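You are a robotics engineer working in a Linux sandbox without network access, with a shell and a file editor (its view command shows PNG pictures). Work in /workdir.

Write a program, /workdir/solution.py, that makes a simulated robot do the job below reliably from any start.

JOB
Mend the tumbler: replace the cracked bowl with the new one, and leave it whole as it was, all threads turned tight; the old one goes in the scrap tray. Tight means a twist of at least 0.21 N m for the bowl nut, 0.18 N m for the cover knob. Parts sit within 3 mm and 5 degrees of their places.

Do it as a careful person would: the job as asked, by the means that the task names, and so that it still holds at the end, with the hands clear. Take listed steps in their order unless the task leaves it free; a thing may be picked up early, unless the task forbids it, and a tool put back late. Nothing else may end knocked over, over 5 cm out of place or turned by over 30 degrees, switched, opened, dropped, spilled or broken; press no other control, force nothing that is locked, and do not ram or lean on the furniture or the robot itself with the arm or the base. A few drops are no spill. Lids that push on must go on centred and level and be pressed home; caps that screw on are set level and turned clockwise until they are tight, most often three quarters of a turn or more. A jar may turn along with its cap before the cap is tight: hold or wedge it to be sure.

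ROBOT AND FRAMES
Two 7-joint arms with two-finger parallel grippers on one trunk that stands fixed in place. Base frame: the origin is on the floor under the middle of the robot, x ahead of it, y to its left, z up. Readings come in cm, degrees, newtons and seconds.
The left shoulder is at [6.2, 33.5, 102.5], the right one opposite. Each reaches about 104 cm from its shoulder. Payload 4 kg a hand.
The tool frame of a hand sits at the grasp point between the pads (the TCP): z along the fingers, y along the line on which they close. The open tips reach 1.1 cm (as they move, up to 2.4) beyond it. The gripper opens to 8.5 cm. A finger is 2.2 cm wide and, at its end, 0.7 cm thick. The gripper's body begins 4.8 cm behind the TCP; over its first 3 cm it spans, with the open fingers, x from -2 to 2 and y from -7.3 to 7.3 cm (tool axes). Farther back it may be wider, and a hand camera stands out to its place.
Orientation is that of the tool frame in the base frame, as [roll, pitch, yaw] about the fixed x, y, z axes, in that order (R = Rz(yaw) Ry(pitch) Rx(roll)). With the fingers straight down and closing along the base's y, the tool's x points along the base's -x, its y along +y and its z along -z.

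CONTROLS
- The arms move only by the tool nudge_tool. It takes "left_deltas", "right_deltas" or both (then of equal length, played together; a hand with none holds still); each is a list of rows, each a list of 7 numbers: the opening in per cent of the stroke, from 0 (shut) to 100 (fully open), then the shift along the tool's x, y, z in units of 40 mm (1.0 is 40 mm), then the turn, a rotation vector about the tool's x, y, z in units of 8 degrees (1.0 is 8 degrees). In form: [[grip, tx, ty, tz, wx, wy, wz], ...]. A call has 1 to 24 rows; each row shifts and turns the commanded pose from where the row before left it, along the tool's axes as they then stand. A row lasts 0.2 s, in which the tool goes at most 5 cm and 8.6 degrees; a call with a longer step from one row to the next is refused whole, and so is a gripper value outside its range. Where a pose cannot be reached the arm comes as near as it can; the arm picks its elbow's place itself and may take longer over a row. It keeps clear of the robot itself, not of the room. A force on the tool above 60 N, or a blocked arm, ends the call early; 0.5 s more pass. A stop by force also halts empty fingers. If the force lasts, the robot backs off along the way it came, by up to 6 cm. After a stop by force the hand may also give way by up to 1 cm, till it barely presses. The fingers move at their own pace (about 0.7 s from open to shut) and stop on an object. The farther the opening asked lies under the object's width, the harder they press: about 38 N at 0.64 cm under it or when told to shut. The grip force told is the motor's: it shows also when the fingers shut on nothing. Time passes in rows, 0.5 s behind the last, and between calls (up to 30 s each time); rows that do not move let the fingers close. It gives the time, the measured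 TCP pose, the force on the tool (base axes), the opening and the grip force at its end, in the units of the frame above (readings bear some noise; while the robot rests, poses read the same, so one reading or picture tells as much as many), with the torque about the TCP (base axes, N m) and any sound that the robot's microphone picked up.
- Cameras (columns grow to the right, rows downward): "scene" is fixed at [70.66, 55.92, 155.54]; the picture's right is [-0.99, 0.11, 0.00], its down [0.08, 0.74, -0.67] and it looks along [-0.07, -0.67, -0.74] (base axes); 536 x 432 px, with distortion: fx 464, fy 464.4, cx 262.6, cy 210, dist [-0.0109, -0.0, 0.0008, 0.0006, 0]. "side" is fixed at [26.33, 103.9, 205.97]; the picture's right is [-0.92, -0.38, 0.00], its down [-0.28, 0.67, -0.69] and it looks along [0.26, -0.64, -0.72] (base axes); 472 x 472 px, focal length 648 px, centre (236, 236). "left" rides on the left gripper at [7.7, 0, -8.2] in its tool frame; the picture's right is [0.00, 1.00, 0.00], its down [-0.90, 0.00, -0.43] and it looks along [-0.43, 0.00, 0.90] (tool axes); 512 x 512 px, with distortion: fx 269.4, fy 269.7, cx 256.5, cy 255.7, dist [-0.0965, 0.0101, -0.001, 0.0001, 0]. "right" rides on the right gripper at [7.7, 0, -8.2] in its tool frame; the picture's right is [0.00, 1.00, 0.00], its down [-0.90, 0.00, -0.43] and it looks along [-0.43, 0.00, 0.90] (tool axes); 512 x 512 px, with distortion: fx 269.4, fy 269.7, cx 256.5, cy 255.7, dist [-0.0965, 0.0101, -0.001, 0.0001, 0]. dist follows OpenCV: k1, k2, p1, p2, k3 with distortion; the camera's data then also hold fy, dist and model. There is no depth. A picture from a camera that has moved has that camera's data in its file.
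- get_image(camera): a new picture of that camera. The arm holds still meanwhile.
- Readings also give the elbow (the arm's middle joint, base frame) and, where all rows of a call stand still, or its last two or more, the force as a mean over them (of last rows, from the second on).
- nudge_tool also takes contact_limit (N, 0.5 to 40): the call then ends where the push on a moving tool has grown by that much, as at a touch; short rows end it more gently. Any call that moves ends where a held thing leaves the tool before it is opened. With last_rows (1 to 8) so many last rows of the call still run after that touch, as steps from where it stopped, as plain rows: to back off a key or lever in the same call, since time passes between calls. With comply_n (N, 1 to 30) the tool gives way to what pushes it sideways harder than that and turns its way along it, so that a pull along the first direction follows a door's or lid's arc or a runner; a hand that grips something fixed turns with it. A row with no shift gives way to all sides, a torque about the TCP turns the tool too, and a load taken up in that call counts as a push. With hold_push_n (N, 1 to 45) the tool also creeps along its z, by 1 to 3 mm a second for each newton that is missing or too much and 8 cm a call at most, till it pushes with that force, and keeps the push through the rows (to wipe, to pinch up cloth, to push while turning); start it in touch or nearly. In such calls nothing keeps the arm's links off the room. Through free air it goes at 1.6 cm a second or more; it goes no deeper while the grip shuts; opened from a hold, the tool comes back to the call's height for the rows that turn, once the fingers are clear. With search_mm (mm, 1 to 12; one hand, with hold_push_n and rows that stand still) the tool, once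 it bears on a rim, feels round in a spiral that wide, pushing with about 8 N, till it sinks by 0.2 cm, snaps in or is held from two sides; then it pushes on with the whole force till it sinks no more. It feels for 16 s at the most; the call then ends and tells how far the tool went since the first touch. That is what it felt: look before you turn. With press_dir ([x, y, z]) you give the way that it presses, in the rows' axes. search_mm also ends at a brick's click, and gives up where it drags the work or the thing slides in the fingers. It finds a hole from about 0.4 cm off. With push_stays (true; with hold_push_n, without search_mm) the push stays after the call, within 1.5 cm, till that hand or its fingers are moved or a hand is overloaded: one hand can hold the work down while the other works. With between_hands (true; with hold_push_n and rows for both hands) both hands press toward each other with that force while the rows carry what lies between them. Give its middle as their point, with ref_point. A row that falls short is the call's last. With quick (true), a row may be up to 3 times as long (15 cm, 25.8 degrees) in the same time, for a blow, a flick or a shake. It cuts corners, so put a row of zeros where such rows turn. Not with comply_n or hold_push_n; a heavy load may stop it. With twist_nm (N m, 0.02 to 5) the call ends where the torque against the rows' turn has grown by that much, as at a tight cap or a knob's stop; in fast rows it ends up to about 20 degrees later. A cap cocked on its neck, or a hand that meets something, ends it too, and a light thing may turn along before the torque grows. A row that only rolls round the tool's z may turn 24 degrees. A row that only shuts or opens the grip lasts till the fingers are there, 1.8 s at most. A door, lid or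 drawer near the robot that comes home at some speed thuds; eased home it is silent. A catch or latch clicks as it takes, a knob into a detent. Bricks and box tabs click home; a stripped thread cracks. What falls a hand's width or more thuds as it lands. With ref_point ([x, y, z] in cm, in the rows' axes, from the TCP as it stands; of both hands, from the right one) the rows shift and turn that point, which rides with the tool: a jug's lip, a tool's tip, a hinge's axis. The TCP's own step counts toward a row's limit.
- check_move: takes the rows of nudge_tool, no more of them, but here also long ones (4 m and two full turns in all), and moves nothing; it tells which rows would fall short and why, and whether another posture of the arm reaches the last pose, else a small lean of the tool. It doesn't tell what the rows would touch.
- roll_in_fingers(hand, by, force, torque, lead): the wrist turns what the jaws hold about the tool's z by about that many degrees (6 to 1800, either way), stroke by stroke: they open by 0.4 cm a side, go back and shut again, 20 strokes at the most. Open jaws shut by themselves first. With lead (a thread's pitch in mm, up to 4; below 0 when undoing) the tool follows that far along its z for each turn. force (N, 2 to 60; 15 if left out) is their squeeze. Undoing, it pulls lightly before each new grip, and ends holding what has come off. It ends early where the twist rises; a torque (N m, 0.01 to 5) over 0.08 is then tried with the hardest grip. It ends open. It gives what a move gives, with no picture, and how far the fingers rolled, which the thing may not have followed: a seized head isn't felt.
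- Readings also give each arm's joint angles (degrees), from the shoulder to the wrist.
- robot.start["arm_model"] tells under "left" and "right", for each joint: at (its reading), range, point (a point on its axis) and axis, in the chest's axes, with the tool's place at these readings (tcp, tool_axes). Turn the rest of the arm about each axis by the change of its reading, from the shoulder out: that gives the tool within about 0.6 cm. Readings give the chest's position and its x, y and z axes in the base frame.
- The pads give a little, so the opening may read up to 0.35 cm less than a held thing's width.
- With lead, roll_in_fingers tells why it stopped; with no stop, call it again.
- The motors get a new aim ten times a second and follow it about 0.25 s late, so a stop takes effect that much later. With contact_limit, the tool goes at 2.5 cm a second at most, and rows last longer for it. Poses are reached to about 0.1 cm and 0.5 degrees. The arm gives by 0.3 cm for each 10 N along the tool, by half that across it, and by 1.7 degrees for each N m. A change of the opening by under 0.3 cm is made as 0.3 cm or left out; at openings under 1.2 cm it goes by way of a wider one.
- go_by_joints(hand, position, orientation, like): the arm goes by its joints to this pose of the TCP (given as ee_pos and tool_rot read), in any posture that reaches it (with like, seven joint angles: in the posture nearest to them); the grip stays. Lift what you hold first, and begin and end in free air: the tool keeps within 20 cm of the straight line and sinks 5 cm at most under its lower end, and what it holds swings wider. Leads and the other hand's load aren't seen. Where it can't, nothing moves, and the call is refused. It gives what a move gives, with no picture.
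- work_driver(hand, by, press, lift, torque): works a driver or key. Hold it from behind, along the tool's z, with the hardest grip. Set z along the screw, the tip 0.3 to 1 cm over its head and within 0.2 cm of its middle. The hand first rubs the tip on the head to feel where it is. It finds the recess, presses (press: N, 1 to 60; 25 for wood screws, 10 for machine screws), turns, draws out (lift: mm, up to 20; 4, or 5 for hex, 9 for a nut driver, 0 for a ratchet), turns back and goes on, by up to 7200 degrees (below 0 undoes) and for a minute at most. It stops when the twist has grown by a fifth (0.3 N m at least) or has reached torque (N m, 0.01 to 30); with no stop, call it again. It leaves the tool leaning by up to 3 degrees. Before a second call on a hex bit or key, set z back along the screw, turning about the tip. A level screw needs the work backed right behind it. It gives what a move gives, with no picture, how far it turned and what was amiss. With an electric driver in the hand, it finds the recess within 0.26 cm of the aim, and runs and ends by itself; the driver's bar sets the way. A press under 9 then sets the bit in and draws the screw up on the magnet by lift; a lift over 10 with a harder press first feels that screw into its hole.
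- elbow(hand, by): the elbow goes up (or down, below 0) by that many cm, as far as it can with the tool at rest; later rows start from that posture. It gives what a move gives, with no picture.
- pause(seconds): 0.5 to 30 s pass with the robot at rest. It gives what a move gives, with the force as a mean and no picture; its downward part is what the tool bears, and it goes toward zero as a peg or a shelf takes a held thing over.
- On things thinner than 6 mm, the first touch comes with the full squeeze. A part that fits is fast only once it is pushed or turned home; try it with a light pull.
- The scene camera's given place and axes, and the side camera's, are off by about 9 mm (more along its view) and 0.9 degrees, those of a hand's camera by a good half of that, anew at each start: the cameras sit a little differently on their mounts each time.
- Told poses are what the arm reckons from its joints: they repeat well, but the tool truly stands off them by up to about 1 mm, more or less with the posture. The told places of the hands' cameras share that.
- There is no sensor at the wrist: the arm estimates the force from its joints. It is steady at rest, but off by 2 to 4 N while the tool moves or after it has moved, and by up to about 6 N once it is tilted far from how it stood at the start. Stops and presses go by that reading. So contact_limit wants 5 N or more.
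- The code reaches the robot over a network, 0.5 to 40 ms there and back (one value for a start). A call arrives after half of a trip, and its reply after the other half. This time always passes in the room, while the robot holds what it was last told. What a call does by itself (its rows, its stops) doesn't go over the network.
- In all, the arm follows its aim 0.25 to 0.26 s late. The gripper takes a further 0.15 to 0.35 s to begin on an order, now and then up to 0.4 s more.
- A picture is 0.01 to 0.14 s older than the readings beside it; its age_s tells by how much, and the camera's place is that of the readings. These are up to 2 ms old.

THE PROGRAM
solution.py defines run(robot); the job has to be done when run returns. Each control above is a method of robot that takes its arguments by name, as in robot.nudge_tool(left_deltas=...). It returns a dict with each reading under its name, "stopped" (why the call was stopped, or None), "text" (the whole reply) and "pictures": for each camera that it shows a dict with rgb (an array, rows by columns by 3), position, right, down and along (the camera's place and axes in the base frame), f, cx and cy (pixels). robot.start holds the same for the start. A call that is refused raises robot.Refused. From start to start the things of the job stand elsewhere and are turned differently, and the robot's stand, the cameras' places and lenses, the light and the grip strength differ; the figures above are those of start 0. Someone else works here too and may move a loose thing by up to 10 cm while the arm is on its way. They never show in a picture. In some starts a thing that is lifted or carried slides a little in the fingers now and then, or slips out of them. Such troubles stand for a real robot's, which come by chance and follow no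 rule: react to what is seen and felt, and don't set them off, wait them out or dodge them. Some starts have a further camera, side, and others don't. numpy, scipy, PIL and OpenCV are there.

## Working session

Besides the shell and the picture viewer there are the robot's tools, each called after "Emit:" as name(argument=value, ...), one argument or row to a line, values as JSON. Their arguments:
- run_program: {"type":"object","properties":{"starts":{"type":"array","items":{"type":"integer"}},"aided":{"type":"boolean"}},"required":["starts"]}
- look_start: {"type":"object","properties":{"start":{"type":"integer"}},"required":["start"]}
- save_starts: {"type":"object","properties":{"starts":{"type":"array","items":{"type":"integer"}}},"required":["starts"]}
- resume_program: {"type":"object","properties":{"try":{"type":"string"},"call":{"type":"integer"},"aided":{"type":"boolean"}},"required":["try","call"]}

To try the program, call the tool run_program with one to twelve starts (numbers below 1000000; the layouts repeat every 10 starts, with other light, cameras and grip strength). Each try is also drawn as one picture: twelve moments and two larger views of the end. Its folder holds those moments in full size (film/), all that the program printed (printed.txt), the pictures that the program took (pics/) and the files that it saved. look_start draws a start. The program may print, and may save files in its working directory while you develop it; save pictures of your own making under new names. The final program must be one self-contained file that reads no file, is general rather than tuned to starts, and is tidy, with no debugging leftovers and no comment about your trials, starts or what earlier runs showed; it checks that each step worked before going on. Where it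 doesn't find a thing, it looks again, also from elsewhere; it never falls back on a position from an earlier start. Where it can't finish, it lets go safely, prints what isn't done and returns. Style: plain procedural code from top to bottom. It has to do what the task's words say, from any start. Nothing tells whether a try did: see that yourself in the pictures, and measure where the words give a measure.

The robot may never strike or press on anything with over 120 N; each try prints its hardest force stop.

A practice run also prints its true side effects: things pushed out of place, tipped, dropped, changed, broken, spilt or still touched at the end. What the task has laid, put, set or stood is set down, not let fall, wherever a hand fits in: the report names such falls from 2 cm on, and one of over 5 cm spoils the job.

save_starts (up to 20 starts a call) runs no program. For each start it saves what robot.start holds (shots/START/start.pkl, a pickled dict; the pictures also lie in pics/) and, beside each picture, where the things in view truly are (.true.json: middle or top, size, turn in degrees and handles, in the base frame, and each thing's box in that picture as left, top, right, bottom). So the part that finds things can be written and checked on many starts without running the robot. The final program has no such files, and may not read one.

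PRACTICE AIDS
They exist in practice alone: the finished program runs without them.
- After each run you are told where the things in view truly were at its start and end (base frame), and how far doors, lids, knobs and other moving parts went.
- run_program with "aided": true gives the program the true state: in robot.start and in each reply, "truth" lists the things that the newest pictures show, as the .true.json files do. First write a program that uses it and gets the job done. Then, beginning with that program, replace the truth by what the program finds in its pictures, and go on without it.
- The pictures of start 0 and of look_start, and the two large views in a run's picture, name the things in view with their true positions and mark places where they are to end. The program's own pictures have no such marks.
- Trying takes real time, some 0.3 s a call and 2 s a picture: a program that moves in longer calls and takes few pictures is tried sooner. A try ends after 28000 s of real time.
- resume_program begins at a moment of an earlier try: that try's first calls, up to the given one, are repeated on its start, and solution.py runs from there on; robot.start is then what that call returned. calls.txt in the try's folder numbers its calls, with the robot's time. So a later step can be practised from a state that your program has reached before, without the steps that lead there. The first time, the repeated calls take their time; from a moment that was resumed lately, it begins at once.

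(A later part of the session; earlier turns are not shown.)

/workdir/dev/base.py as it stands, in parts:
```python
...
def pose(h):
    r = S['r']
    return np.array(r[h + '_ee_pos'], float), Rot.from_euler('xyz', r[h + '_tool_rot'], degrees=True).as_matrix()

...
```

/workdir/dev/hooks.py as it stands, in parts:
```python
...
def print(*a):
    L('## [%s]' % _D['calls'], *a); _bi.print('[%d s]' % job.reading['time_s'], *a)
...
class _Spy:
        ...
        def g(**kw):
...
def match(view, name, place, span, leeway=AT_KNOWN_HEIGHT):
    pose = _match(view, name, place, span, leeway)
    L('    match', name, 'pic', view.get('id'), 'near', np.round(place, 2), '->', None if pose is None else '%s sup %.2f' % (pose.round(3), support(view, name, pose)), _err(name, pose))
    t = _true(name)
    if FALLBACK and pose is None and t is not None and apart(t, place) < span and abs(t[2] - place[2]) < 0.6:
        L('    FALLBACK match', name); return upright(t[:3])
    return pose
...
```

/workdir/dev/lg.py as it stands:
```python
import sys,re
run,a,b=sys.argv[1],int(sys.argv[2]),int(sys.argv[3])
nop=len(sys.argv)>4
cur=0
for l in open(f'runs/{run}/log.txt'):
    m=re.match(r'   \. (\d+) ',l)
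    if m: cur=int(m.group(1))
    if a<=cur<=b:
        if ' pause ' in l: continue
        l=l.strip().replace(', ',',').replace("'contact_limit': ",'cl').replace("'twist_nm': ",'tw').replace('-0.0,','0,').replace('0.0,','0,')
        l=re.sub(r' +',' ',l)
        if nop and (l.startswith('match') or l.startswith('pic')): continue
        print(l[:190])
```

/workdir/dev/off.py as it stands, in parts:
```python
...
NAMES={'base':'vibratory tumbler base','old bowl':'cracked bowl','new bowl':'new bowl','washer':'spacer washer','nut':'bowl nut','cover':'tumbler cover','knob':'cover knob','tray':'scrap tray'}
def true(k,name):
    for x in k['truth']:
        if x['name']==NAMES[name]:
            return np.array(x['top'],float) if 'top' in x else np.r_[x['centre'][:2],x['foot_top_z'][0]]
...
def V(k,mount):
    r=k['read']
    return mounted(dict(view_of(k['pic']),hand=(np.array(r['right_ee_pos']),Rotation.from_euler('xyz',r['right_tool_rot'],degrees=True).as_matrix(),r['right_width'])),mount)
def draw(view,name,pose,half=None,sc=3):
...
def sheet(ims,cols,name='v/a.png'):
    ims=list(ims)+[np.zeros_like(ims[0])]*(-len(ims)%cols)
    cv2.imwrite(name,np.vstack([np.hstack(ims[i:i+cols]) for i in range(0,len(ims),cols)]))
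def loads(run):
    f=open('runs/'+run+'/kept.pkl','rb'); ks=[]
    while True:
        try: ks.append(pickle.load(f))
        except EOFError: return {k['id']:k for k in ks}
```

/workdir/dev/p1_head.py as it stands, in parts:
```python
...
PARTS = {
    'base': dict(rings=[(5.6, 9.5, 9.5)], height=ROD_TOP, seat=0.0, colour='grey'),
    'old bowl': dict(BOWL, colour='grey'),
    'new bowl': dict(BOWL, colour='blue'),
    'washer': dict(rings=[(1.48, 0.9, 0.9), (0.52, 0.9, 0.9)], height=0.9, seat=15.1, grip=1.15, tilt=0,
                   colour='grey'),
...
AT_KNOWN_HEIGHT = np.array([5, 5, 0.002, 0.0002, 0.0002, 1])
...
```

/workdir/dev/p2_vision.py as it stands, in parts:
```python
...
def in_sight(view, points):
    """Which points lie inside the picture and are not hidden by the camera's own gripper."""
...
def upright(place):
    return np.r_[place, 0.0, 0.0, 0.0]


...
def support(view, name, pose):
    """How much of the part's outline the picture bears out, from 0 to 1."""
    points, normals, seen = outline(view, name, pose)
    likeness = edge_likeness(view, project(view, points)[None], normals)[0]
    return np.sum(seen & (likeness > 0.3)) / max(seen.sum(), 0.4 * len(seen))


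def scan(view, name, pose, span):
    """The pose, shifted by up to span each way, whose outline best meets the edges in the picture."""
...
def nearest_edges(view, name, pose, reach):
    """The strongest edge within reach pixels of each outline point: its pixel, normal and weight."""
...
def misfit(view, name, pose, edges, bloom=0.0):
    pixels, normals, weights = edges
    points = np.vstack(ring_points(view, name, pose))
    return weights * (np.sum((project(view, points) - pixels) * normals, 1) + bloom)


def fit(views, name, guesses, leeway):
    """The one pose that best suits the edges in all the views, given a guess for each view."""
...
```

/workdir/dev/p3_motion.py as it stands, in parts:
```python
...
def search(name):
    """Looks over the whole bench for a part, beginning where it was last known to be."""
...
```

View /workdir/v/a.png

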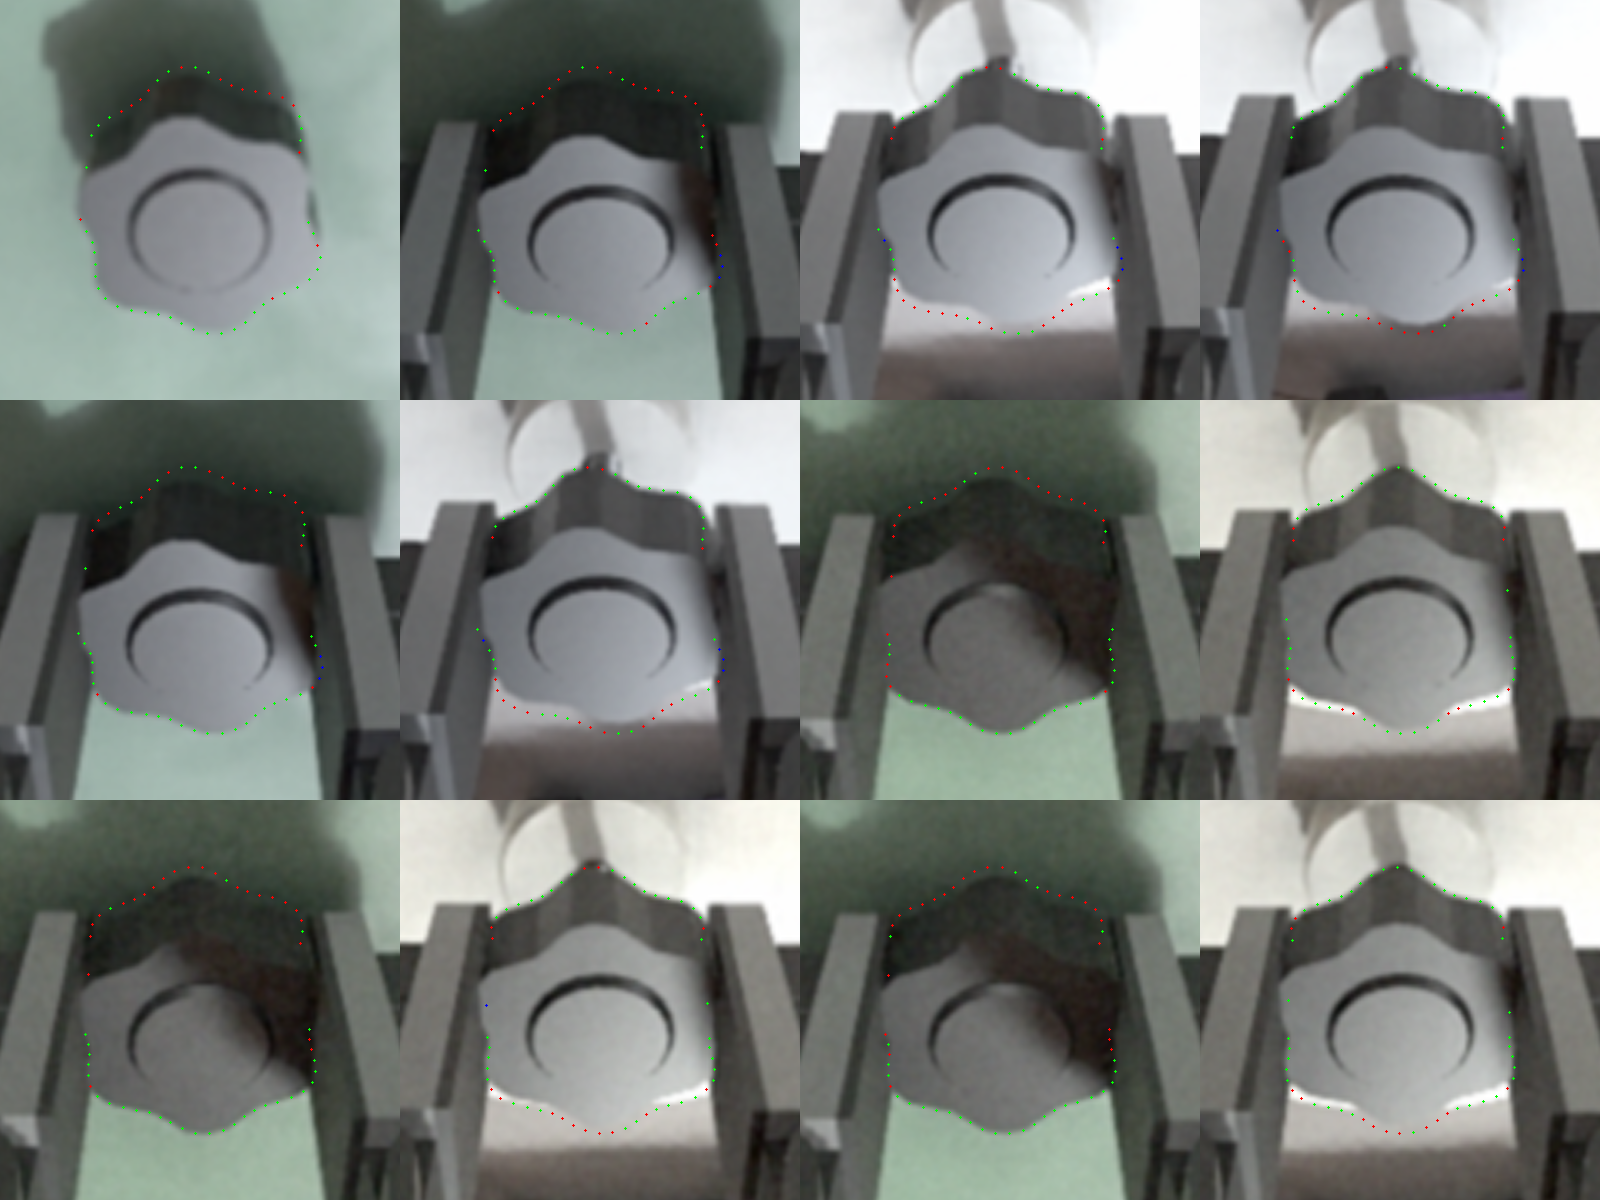

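```bash
cd /workdir; cat > dev/t10.py <<'EOF'
exec(open('dev/off.py').read())
data=[]
for s in (20,21,22,23):
    ks=loads(f'009_start{s}')
    for i,k in ks.items():
        t=true(k,'knob')
        if t is None or k['camera']!='right' or i<8: continue
        v=V(k,k['mount'])
        if np.linalg.norm(v['at']-t)<19 and in_sight(v,t[None]+[0,0,1.5])[0]: data.append((s,i,k,v,t))
print(len(data))
def setm(q):
    PARTS['knob']['rings']=[(q[0],q[1],q[2]),(q[0],q[2],q[2]),(q[3],q[4],q[4])]
    PARTS['knob']['lobes']=q[5]
def ring_points(view, name, pose):
    frame = Rotation.from_rotvec([-pose[4], pose[3], 0]).as_matrix()
    eye = (view['at'] - pose[:3]) @ frame
    rings = []
    for (size, near, far),n in zip(PARTS[name]['rings'],(54,54,36)):
        angle = np.linspace(0, 2 * np.pi, n, endpoint=False)
        spokes = np.column_stack([np.cos(angle), np.sin(angle)])
        length = size + (size>1)*PARTS[name].get('lobes', 0) * np.cos(6 * angle - pose[5])
        height = far + (near - far) * np.clip((spokes @ eye[:2] - size) * 2 + 0.5, 0, 1)
        rings.append(pose[:3] + np.column_stack([spokes * length[:, None], height]) @ frame.T)
    return rings
q=np.array([1.47,0.3,1.55,0.85,1.75,0.115])
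for it in range(4):
    setm(q)
    poses=[]
    for s,i,k,v,t in data:
        t=t+[0,0,k['table']-74]
        poses.append(fit([v],'knob',[scan(v,'knob',upright(t),0.4)],AT_KNOWN_HEIGHT))
    edges=[nearest_edges(d[3],'knob',p,3 if it<2 else 1.5) for d,p in zip(data,poses)]
    def f(x):
        setm(x[:6]); return np.concatenate([misfit(d[3],'knob',p+np.r_[x[6+2*j:8+2*j],0,0,0,0],e) for j,(d,p,e) in enumerate(zip(data,poses,edges))]+[(x[4:5]-1.75)*300])
    q=least_squares(f,np.r_[q,np.zeros(2*len(data))],loss='soft_l1',f_scale=0.4,max_nfev=8).x[:6]
    print(q)
setm(q)
ims=[]
for (s,i,k,v,t),p in zip(data,poses):
    print(s,i,k['tag'][-20:],(p[:3]-t).round(2),round(support(v,'knob',p),2),end=' | ')
sheet([draw(d[3],'knob',p) for d,p in list(zip(data,poses))[::len(data)//12][:12]],4)
EOF
python3 dev/t10.py
```

```text
54
[1.477 0.376 1.591 0.812 1.75  0.114]
[1.48  0.384 1.594 0.811 1.75  0.114]
[1.479 0.397 1.601 0.803 1.75  0.114]
[1.478 0.403 1.605 0.8   1.75  0.114]
20 9 off/on_rod/look_down [ 0.07 -0.05  0.1 ] 0.94 | 20 10 sist/take_off/on_rod [ 0.09 -0.03  0.1 ] 0.89 | 20 12 off/on_rod/look_down [0.07 0.   0.1 ] 0.97 | 20 13 sist/take_off/on_rod [ 0.08 -0.01  0.1 ] 0.9 | 20 56 _up/locate/look_down [-0.01 -0.05  0.1 ] 0.88 | 20 57 o_rod/pick_up/locate [ 0.01 -0.07  0.1 ] 0.88 | 20 58 /held_pose/held_pose [-0.05 -0.01  0.1 ] 0.7 | 20 59 /held_pose/held_pose [ 0.03 -0.02  0.1 ] 0.86 | 20 60 _on/on_rod/look_down [ 0.09 -0.04  0.1 ] 0.97 | 20 61 ersist/put_on/on_rod [ 0.11 -0.01  0.1 ] 0.87 | 21 9 off/on_rod/look_down [-0.12  0.11 -0.2 ] 0.94 | 21 10 sist/take_off/on_rod [-0.04  0.16 -0.09] 0.88 | 21 52 o_rod/pick_up/locate [-0.    0.02 -0.09] 0.82 | 21 53 /held_pose/held_pose [-0.05  0.07 -0.09] 0.75 | 21 54 /held_pose/held_pose [-0.06  0.09 -0.09] 0.75 | 21 56 o_rod/pick_up/locate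 [-0.05 -0.   -0.09] 0.8 | 21 57 /held_pose/held_pose [-0.06  0.01 -0.09] 0.76 | 21 58 /held_pose/held_pose [-0.07  0.05 -0.09] 0.77 | 21 60 o_rod/pick_up/locate [ 0.03  0.03 -0.09] 0.79 | 21 61 /held_pose/held_pose [ 0.02  0.08 -0.09] 0.72 | 21 62 /held_pose/held_pose [-0.03  0.02 -0.09] 0.79 | 21 64 o_rod/pick_up/locate [ 0.05  0.04 -0.09] 0.76 | 21 65 /held_pose/held_pose [ 0.03  0.11 -0.09] 0.71 | 21 66 /held_pose/held_pose [-0.01  0.09 -0.09] 0.76 | 21 68 o_rod/pick_up/locate [ 0.02  0.07 -0.09] 0.8 | 21 69 /held_pose/held_pose [-0.    0.11 -0.09] 0.76 | 21 70 /held_pose/held_pose [-0.09  0.03 -0.09] 0.76 | 21 72 o_rod/pick_up/locate [ 0.01  0.1  -0.09] 0.78 | 21 73 /held_pose/held_pose [ 0.02  0.1  -0.09] 0.78 | 21 74 /held_pose/held_pose [ 0.03  0.12 -0.09] 0.72 | 22 9 off/on_rod/look_down [ 0.05  0.03 -0.03] 0.95 | 22 10 sist/take_off/on_rod [0.09 0.05 0.01] 0.84 | 23 9 off/on_rod/look_down [-0.02  0.01 -0.01] 0.97 | 23 10 sist/take_off/on_rod [ 0.03  0.02 -0.01] 0.85 | 23 34 o_rod/pick_up/locate [-0.02  0.01 -0.01] 0.78 | 23 35 /held_pose/held_pose [-0.05 -0.02 -0.01] 0.72 | 23 54 o_rod/pick_up/locate [-0.03  0.01 -0.01] 0.88 | 23 55 /held_pose/held_pose [-0.07  0.06 -0.01] 0.73 | 23 56 /held_pose/held_pose [-0.03 -0.06 -0.01] 0.81 | 23 58 o_rod/pick_up/locate [-0.06 -0.02 -0.01] 0.88 | 23 59 /held_pose/held_pose [-0.05  0.   -0.01] 0.69 | 23 60 /held_pose/held_pose [-0.07 -0.06 -0.01] 0.76 | 23 62 o_rod/pick_up/locate [ 0.01  0.05 -0.01] 0.88 | 23 63 /held_pose/held_pose [-0.08 -0.   -0.01] 0.74 | 23 64 /held_pose/held_pose [-0.02 -0.05 -0.01] 0.77 | 23 66 o_rod/pick_up/locate [ 0.01  0.02 -0.01] 0.9 | 23 67 /held_pose/held_pose [-0.02  0.06 -0.01] 0.74 | 23 68 /held_pose/held_pose [-0.08 -0.06 -0.01] 0.78 | 23 70 o_rod/pick_up/locate [ 0.    0.02 -0.01] 0.91 |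 23 71 /held_pose/held_pose [-0.02  0.06 -0.01] 0.7 | 23 72 /held_pose/held_pose [ 0.01 -0.03 -0.01] 0.8 | 23 74 o_rod/pick_up/locate [ 0.03  0.   -0.01] 0.9 | 23 75 /held_pose/held_pose [ 0.01  0.06 -0.01] 0.75 | 23 76 /held_pose/held_pose [-0.12 -0.   -0.01] 0.85 | 
```

View /workdir/v/a.png

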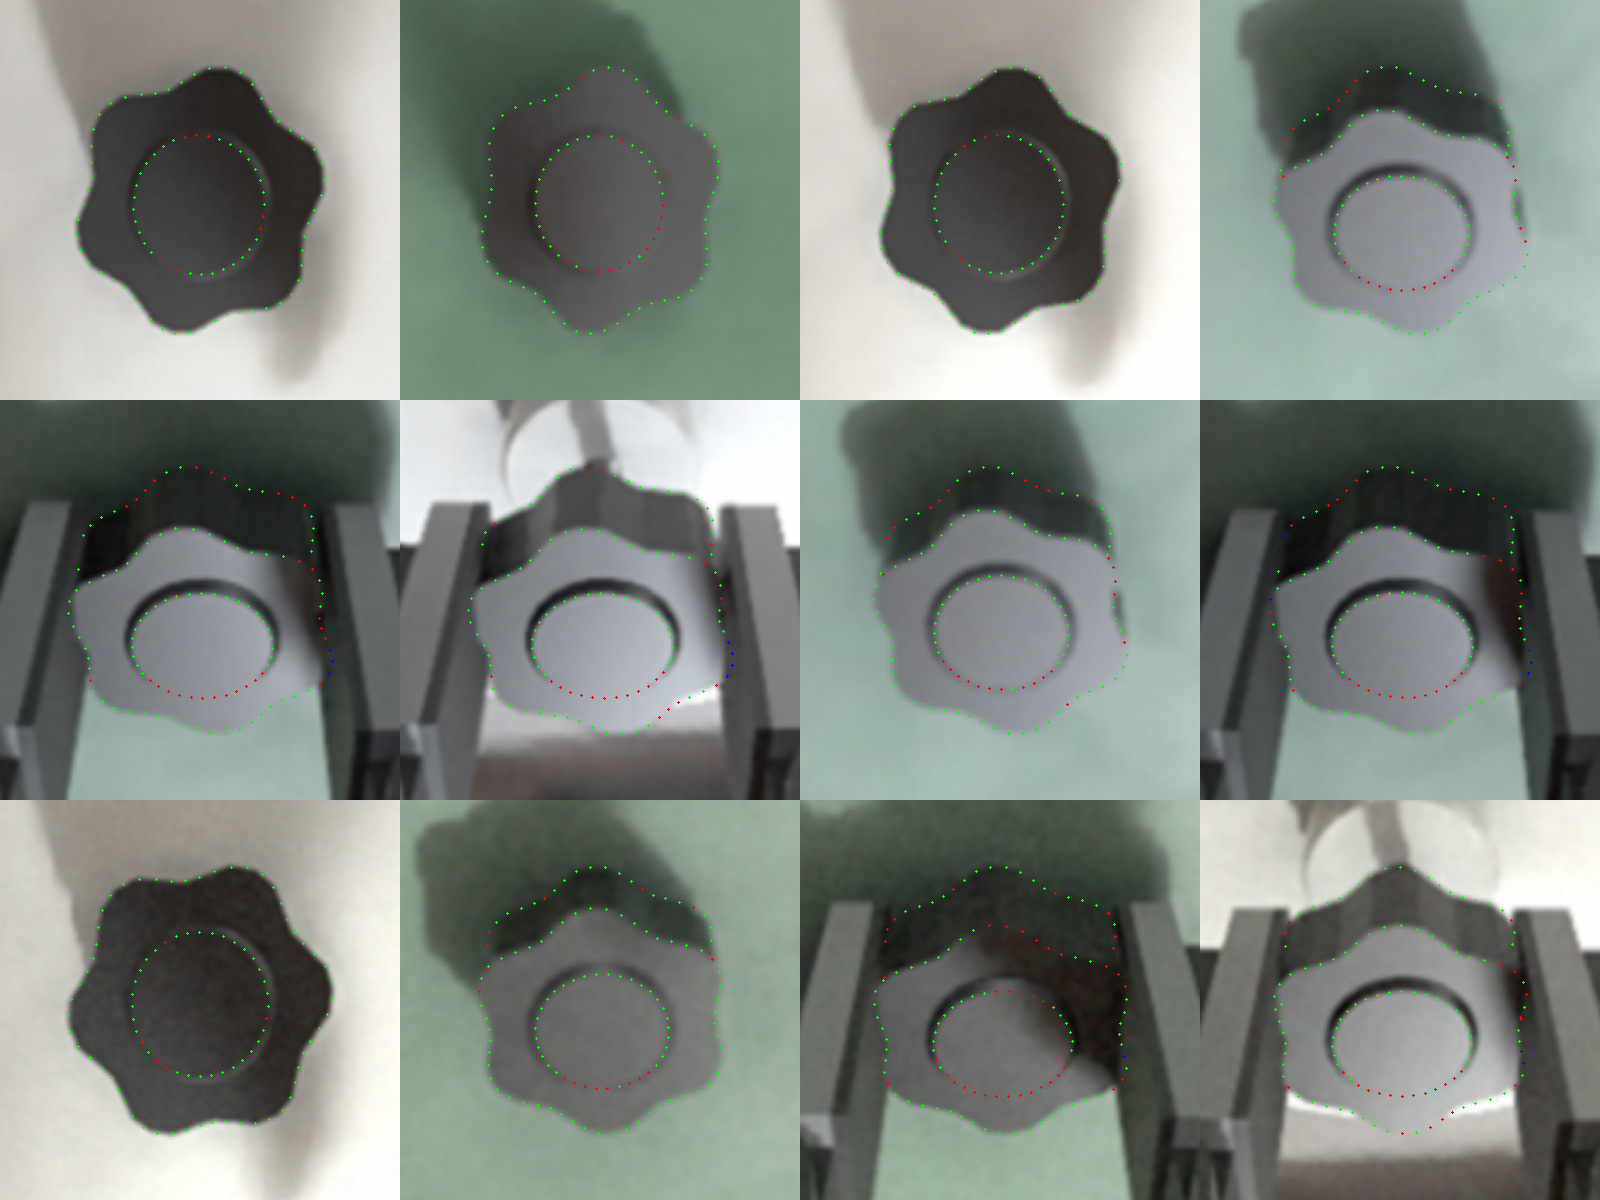

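```bash
cd /workdir; python3 dev/lg.py 009_start22 2745 2768 | cut -c1-230; cat > dev/t11.py <<'EOF'
exec(open('dev/off.py').read())
ks=loads('009_start22')
ids=[i for i,k in ks.items() if k['step']=='put_on cover'][:9]
ims=[]
for i in ids:
    k=ks[i]; print(i,k['tag'],[ (x['centre'],x['tilt'],x['foot_top_z']) for x in k['truth'] if x['name']==NAMES['cover']])
    ims.append(cv2.resize(k['pic']['rgb'][...,::-1],(400,400)))
sheet(ims[2:8],3)
EOF
python3 dev/t11.py; grep -n "slipped" -B1 runs/009_start22/log.txt | cut -c150-500
```

```text
. 2745 n x13 g55 [-0.82,-0.01,5.77,0,0,0.0] {cl7} t3290 p[62.6,-53.06,80.31] r[179.9,-8.1,-19.1] F[-0.1,1.5,0.4] T0.02 w4.63
. 2746 n x1 g55 [-0.01,-0.07,0.32,0.11,-0.1,-0.04] t3291 p[62.71,-52.98,79.98] r[179.8,-8.1,-19.1] F[-0.2,2.1,0.1] T0.01 w4.63
. 2747 n x1 g55 [-0.04,0.04,-0.02,0.21,-0.1,-0.04] t3292 p[62.62,-53.01,80.05] r[-179.8,-7.7,-19.1] F[-0.8,2.8,1.1] T-0.03 w4.63
. 2748 n x1 g55 [0.02,-0.02,0.06,-0.19,0.3,-0.04] t3292 p[62.67,-52.99,79.91] r[179.8,-8.1,-19.1] F[-0.2,2.6,1.0] T-0.02 w4.63
. 2749 n x1 g55 [0,0.02,-0.09,0.21,-0.1,-0.04] t3293 p[62.66,-52.96,80.04] r[-179.7,-8.4,-19.1] F[-0.5,2.0,0.5] T-0.15 w4.63
. 2750 n x1 g20 [0,0,0,0,0,0.0] t3294 p[62.65,-52.99,80.06] r[-179.7,-8.4,-19.2] F[-0.3,1.1,0.3] T-0.1 w2.95
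pic 53 (call 2751) slide_onto_rod/held_pose/held_pose
match cover pic 53 near [ 62.85 -53.03 74.91] -> [ 62.824 -53.052 74.987 0.007 -0. 0. ] sup 0.98 err [ 0.02 -0.05 0.09]
HELD cover (array([-0.007, 0.027,-0.08 ]),array([ 0.152,-0.007,-0.988])) true (array([-0.059,-0.013, 0. ]),np.float64(0.0))
. 2752 n x17 g20 [1.2,-0.04,-8.11,0,0,0.0] {cl12} t3298 p[62.63,-53.13,88.28] r[-179.8,-8.4,-19.1] F[-0.4,2.6,-0.2] T-0.2 w2.95
. 2753 n x9 g20 [0.08,-21.96,-12.24,2.91,-0.26,-20.63] t3301 p[64.83,-31.09,100.49] r[180,-7.7,1.3] F[-0.5,2.1,-0.1] T-0.1 w2.88
. 2754 n x6 g20 [3.68,-16.07,0.54,2.21,0.3,-16.01] t3302 p[66.12,-14.53,100.61] r[180,-8.5,17.8] F[-0.6,3.0,1.0] T-0.15 w1.64 STOP stopped in row 6 (right hand): the held thing left the tool
## [2754] Setback: the cover slipped out of the fingers.
. 2755 n x1 g55 [0,0,0,0,0,0.0] t3304 p[66.14,-14.56,100.6] r[-179.9,-8.6,17.7] F[-1.0,3.0,0.8] T-0.16 w4.63
. 2756 n x3 g55 [-7.19,0.45,1.68,-0.12,-8.6,0.25] t3305 p[59.57,-17.05,98.24] r[180,0,17.7] F[1.5,2.1,0.3] T-0.11 w4.63
pic 54 (call 2757) put_on/on_rod/look_down
match new bowl pic 54 near [ 66.44 -14.55 83.51] -> None true [ 66.5 -14.5 83.5]
FALLBACK match new bowl
match cover pic 54 near [ 66.44 -14.55 89.91] -> None true [ 66.4 -14.4 89.3] ttilt 13.0
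. 2758 n x2 g55 [0.86,-0.04,0.06,-0.01,8.0,0.13] t3306 p[60.41,-16.79,98.22] r[180,-8.0,17.2] F[-0.6,2.9,0.6] T-0.07 w4.63
pic 55 (call 2759) pick_up/locate/look_down
match cover pic 55 near [ 66.12 -14.53 74.01] -> None true [ 66.4 -14.4 89.3] ttilt 13.0
match cover pic 55 near [44.4 7.2 74.91] -> None true [ 66.4 -14.4 89.3] ttilt 13.0
match cover pic 55 near [ 46. -22.2 74.91] -> None true [ 66.4 -14.4 89.3] ttilt 13.0
match cover pic 55 near [ 76. -15.2 74.91] -> None true [ 66.4 -14.4 89.3] ttilt 13.0
match cover pic 55 near [44. 7.8 74.01] -> None true [ 66.4 -14.4 89.3] ttilt 13.0
match cover pic 55 near [ 45.4 -22.4 74.01] -> None true [ 66.4 -14.4 89.3] ttilt 13.0
match cover pic 55 near [ 76.6 -15. 74.01] -> None true [ 66.4 -14.4 89.3] ttilt 13.0
. 2760 n x3 g55 [-3.35,-2.07,-2.65,0.72,17.0,-2.43] t3308 p[56.02,-16.08,99.95] r[179.8,-25.0,19.9] F[-1.9,3.3,1.2] T-0.29 w4.63
pic 56 (call 2761) locate/search/look_down
match cover pic 56 near [ 66.12 -14.53 74.01] -> None true [ 66.4 -14.4 89.3] ttilt 13.0
match cover pic 56 near [ 48. -19.6 74.91] -> None true [ 66.4 -14.4 89.3] ttilt 13.0
match cover pic 56 near [46. 9.8 74.91] -> None true [ 66.4 -14.4 89.3] ttilt 13.0
match cover pic 56 near [80. -5.6 74.91] -> None true [ 66.4 -14.4 89.3] ttilt 13.0
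match cover pic 56 near [ 66.6 -19.2 74.91] -> None true [ 66.4 -14.4 89.3] ttilt 13.0
match cover pic 56 near [100. -24.4 74.91] -> None true [ 66.4 -14.4 89.3] ttilt 13.0
match cover pic 56 near [ 48. -19.6 74.01] -> None true [ 66.4 -14.4 89.3] ttilt 13.0
match cover pic 56 near [45.6 10.4 74.01] -> None true [ 66.4 -14.4 89.3] ttilt 13.0
match cover pic 56 near [80.8 -5.2 74.01] -> None true [ 66.4 -14.4 89.3] ttilt 13.0
match cover pic 56 near [ 66.6 -19.4 74.01] -> None true [ 66.4 -14.4 89.3] ttilt 13.0
match cover pic 56 near [100.4 -24.6 74.01] -> None true [ 66.4 -14.4 89.3] ttilt 13.0
. 2762 n x3 g55 [-6.2,1.14,-2.96,-0.47,0,1.43] t3311 p[49.91,-19.36,100.0] r[-179.9,-25.2,18.5] F[-2.3,3.0,1.0] T-0.31 w4.63
pic 57 (call 2763) locate/search/look_down
match cover pic 57 near [ 66.12 -14.53 74.01] -> None true [ 66.4 -14.4 89.3] ttilt 13.0
match cover pic 57 near [ 45.6 -21.8 74.91] -> None true [ 66.4 -14.4 89.3] ttilt 13.0
match cover pic 57 near [73.2 18.4 74.91] -> [73.761 17.926 75.247 -0. -0. 0. ] sup 0.61 err [ 7.36 32.33 -14.05] ttilt 13.0
match cover pic 57 near [49. -2. 74.91] -> None true [ 66.4 -14.4 89.3] ttilt 13.0
match cover pic 57 near [ 82. -16.4 74.91] -> None true [ 66.4 -14.4 89.3] ttilt 13.0
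match cover pic 57 near [50.8 11.4 74.91] -> None true [ 66.4 -14.4 89.3] ttilt 13.0
match cover pic 57 near [77.4 -1.6 74.91] -> None true [ 66.4 -14.4 89.3] ttilt 13.0
match cover pic 57 near [ 45.4 -22. 74.01] -> None true [ 66.4 -14.4 89.3] ttilt 13.0
match cover pic 57 near [73.8 19.8 74.01] -> [73.979 18.528 74.754 -0. -0. 0. ] sup 0.60 err [ 7.58 32.93 -14.55] ttilt 13.0
match cover pic 57 near [48.4 -1.6 74.01] -> None true [ 66.4 -14.4 89.3] ttilt 13.0
match cover pic 57 near [ 83. -16.4 74.01] -> None true [ 66.4 -14.4 89.3] ttilt 13.0
match cover pic 57 near [50.6 12.4 74.01] -> None true [ 66.4 -14.4 89.3] ttilt 13.0
match cover pic 57 near [78.4 -0.8 74.01] -> None true [ 66.4 -14.4 89.3] ttilt 13.0
. 2764 n x9 g55 [17.53,-14.15,9.43,4.17,-4.38,-10.69] t3315 p[62.51,1.47,98.1] r[179.8,-20.4,29.6] F[-1.8,3.0,0.5] T-0.2 w4.63
. 2765 n x7 g55 [9.06,-7.01,15.98,2.72,-2.38,-7.26] t3317 p[70.33,14.91,86.04] r[179.7,-18.2,37.5] F[-0.9,3.1,1.0] T-0.18 w4.63
pic 58 (call 2766) pick_up/locate/look_down
match cover pic 58 near [73.76 17.93 74.91] -> None true [ 66.4 -14.4 89.3] ttilt 13.0
. 2767 n x6 g55 [1.03,-4.07,-14.57,1.34,6.81,-2.62] t3320 p[64.52,15.42,100.04] r[-179.7,-24.9,40.4] F[-2.3,3.9,1.3] T-0.3 w4.63
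pic 59 (call 2768) locate/search/look_down
match cover pic 59 near [73.76 17.93 74.91] -> None true [ 66.4 -14.4 89.3] ttilt 13.0
match cover pic 59 near [73.6 11.8 74.91] -> [71.834 10.776 74.559 -0. 0. 0. ] sup 0.66 err [ 5.43 25.18 -14.74] ttilt 13.0
match cover pic 59 near [44.6 35.8 74.91] -> None true [ 66.4 -14.4 89.3] ttilt 13.0
match cover pic 59 near [98. 4.4 74.91] -> None true [ 66.4 -14.4 89.3] ttilt 13.0
match cover pic 59 near [44. 36.4 74.01] -> None true [ 66.4 -14.4 89.3] ttilt 13.0
match cover pic 59 near [74. 11.8 74.01] -> [71.866 10.758 74.396 -0. 0. 0. ] sup 0.65 err [ 5.47 25.16 -14.9 ] ttilt 13.0
match cover pic 59 near [98.2 4. 74.01] -> None true [ 66.4 -14.4 89.3] ttilt 13.0
51 pick_up/locate/look_down [([62.8, -53.0, 76.7], 0, [74.9, 78.5])]
52 slide_onto_rod/pick_up/locate [([62.8, -53.0, 76.7], 0, [74.9, 78.5])]
53 slide_onto_rod/held_pose/held_pose [([62.8, -53.0, 76.7], 0, [74.9, 78.5])]
54 put_on/on_rod/look_down [([66.4, -14.4, 93.5], 13, [89.3, 97.7])]
55 pick_up/locate/look_down [([66.4, -14.4, 93.5], 13, [89.3, 97.7])]
56 locate/search/look_down [([66.4, -14.4, 93.5], 13, [89.3, 97.7])]
57 locate/search/look_down [([66.4, -14.4, 93.5], 13, [89.3, 97.7])]
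58 pick_up/locate/look_down [([66.4, -14.4, 93.5], 13, [89.3, 97.7])]
59 locate/search/look_down [([66.4, -14.4, 93.5], 13, [89.3, 97.7])]
TOP stopped in row 6 (right hand): the held thing left the tool; the commanded pose is now the measured one 
```

View /workdir/v/a.png

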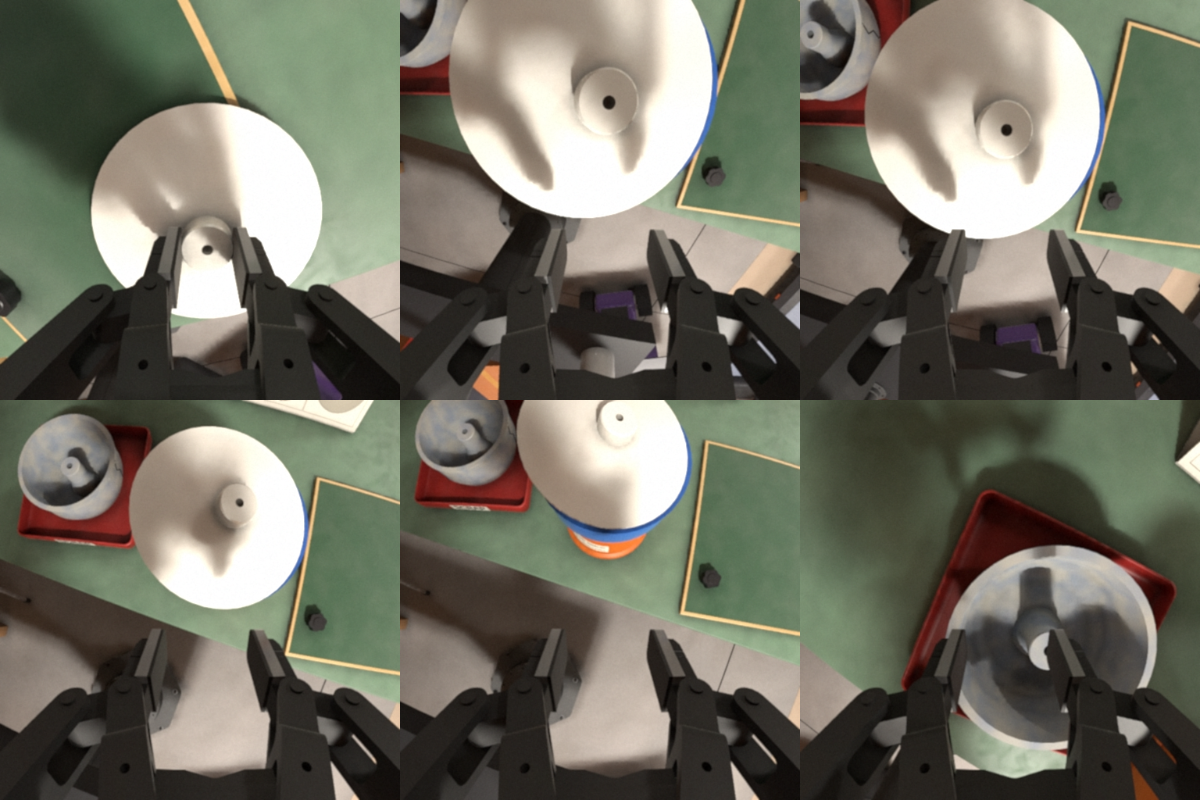

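```bash
cd /workdir; cat > dev/t12.py <<'EOF'
exec(open('dev/off.py').read())
import re
for run in sys.argv[1:]:
    ks=loads(run); last={}
    print('==',run)
    for i,k in ks.items():
        for x in k['truth'] or []:
            if 'centre' in x:
                p=np.array(x['centre']); n=x['name']
                if n in last and np.linalg.norm(p-last[n][0])>0.35 and not k['held'] and last[n][1]==k['step'] and not k['step'].startswith('take_off') and not k['step'].startswith('put_on '+[a for a,b in NAMES.items() if b==n or a=='tray'][0]):
                    print('  moved',i,k['step'],n,last[n][0],p)
                elif n in last and np.linalg.norm(p-last[n][0])>0.35 and p[2]<80 and last[n][0][2]<80 and not k['held']: print('  moved*',i,k['step'],n,last[n][0],p,x['tilt'])
                last[n]=(p,k['step'])
    w=None
    for l in open(f'runs/{run}/log.txt'):
        if l.startswith('STEP'): step=l[5:24]
        m=re.match(r"   \. (\d+) n x(\d+) g(\d+) \[(.*?)\] .* w(\S+) ",l)
        if m:
            d=np.array([float(v) for v in m[4].split(',')])
            if int(m[3])==20 and w and abs(float(m[5])-w)>0.035 and np.linalg.norm(d[:3])>1: print('  width',step,m[1],w,m[5])
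            w=float(m[5]) if int(m[3])==20 else None
        if 'HELD' in l and 'true (' in l:
            t=[float(v) for v in re.search(r'true \(array\(\[(.*?)\]',l)[1].split(',')]
            if np.abs(t).max()>0.2: print('  ',l[:150].strip())
EOF
python3 dev/t12.py 009_start2{0,1,2,3}; python3 dev/lg.py 010_start21 44 66 x | cut -c1-150
```

```text
== 009_start20
. 44 n x13 g45 [0,0,0,0,0,300.11] t98 p[70.14,-12.16,96.21] r[179.8,0.1,-131.9] F[2.5,-1.4,0.4] T0.05 w3.84
. 45 n x1 g45 [-0.07,0.02,-0.08,0,0,0.0] t99 p[70.22,-12.09,96.34] r[179.8,0.2,-131.7] F[1.5,-1.5,1.9] T-0.01 w3.84
. 46 n x1 g20 [0,0,0,0,0,0.0] t100 p[70.18,-12.07,96.35] r[179.8,0.2,-131.7] F[0.9,-1.0,1.8] T-0.05 w2.96
. 47 n x13 g20 [0,0,-0.06,0,0,-300.22] t106 p[70.22,-12.11,96.41] r[180,0,168.4] F[3.9,-2.7,2.0] T0.02 w2.96
. 48 n x1 g45 [0,0,0,0,0,0.0] t107 p[70.18,-12.07,96.29] r[180,0,168.4] F[2.7,0,0.4] T-0.02 w3.84
. 49 n x13 g45 [0,0,0,0,0,299.88] t113 p[70.17,-12.0,96.38] r[-180,0.1,-131.5] F[1.9,-1.8,0.6] T0.06 w3.84
. 50 n x1 g45 [0.07,-0.05,0.02,0,0,0.0] t113 p[70.18,-12.11,96.35] r[-180,0.1,-131.2] F[1.0,-1.8,0.9] T0.04 w3.84
. 51 n x1 g20 [0,0,0,0,0,0.0] t115 p[70.16,-12.1,96.32] r[179.9,0.1,-131.2] F[0.5,-1.7,0.7] T0.02 w2.96
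. 52 n x13 g20 [0,0,-0.06,0,0,-299.7] t120 p[70.17,-12.11,96.39] r[-179.9,-0.3,168.3] F[3.0,-1.0,3.3] T-0.01 w2.96
. 53 n x1 g45 [0,0,0,0,0,0.0] t121 p[70.15,-12.12,96.26] r[-179.8,-0.3,168.3] F[2.1,-1.5,-0.2] T0.03 w3.84
. 54 n x13 g45 [0,0,0,0,0,299.81] t127 p[70.1,-12.07,96.28] r[179.7,-0.1,-131.8] F[2.1,-1.7,0.1] T0.17 w3.84
. 55 n x1 g45 [-0.03,-0.07,-0.14,0,0,0.0] t128 p[70.3,-12.18,96.38] r[179.7,-0.1,-131.6] F[0.6,-1.1,0.5] T0.02 w3.84
. 56 n x1 g20 [0,0,0,0,0,0.0] t129 p[70.17,-12.08,96.55] r[179.6,0,-131.6] F[-0.5,0.1,2.7] T0.0 w2.99
. 57 n x13 g20 [0,0,-0.06,0,0,-300.11] t135 p[70.17,-12.09,96.62] r[180,0,168.8] F[0.7,1.9,5.0] T-0.05 w2.99
. 58 n x1 g45 [0,0,0,0,0,0.0] t137 p[70.17,-12.1,96.61] r[180,0,168.9] F[2.6,-0.9,1.0] T-0.13 w3.84
. 59 n x13 g45 [0,0,0,0,0,300.4] t143 p[70.2,-12.16,96.39] r[179.9,0,-132.0] F[2.6,-2.3,1.8] T0.07 w3.84
. 60 n x1 g45 [-0.03,0.07,-0.09,0,0,0.0] t143 p[70.19,-12.13,96.57] r[180,0.1,-131.8] F[1.9,-3.1,1.7] T-0.03 w3.84
. 61 n x1 g20 [0,0,0,0,0,0.0] t144 p[70.15,-12.1,96.58] r[179.9,0.1,-131.8] F[0.9,-3.1,1.6] T-0.11 w2.96
. 62 n x13 g20 [0,0,-0.06,0,0,-300.3] t150 p[70.16,-12.11,96.65] r[-179.9,-0.1,168.5] F[0.9,-1.5,3.5] T0.04 w2.96
. 63 n x4 g20 [0,0,-0.35,0,0,0.0] {cl7} t151 p[70.16,-12.11,96.65] r[-179.9,-0.1,168.3] F[2.0,-1.1,-2.3] T0.03 w2.96
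PULL 1 rise 0.00 [2.0,-1.1,-2.3]
. 64 n x1 g45 [0,0,0,0,0,0.0] t153 p[70.23,-12.11,96.95] r[-179.9,-0.1,168.3] F[1.9,-0.3,2.1] T0.01 w3.84
. 65 n x13 g45 [0,0,0,0,0,299.83] t158 p[70.21,-12.11,96.86] r[179.9,0,-131.4] F[0.5,-3.1,1.7] T0.09 w3.84
. 66 n x1 g45 [0.02,0.04,0.31,0,0,0.0] t159 p[70.22,-12.07,96.56] r[179.9,0,-131.2] F[1.0,-3.4,2.3] T-0.03 w3.84Traceback (most recent call last):
  File "/workdir/dev/t12.py", line 20, in <module>
    if int(m[3])==20 and w and abs(float(m[5])-w)>0.035 and np.linalg.norm(d[:3])>1: print('  width',step,m[1],w,m[5])
                                   ~~~~~^^^^^^
ValueError: could not convert string to float: 'as'
```

```bash
cd /workdir; sed -i 's/\.\* w(\\S+) /.*? w([0-9.]+) /' dev/t12.py; python3 dev/t12.py 009_start2{0,1,2,3} 010_start2{1,3} | cut -c1-170
```

```text
== 009_start20
   HELD knob (array([-0.103,  0.026,  0.002]), array([-0.003,  0.003, -1.   ])) true (array([ 0.02 , -0.038,  0.201]), np.float64(2.0))
== 009_start21
== 009_start22
  width put_on cover call 2 2753 2.95 2.88
  width put_on cover call 2 2754 2.88 1.64
== 009_start23
== 010_start21
== 010_start23
```

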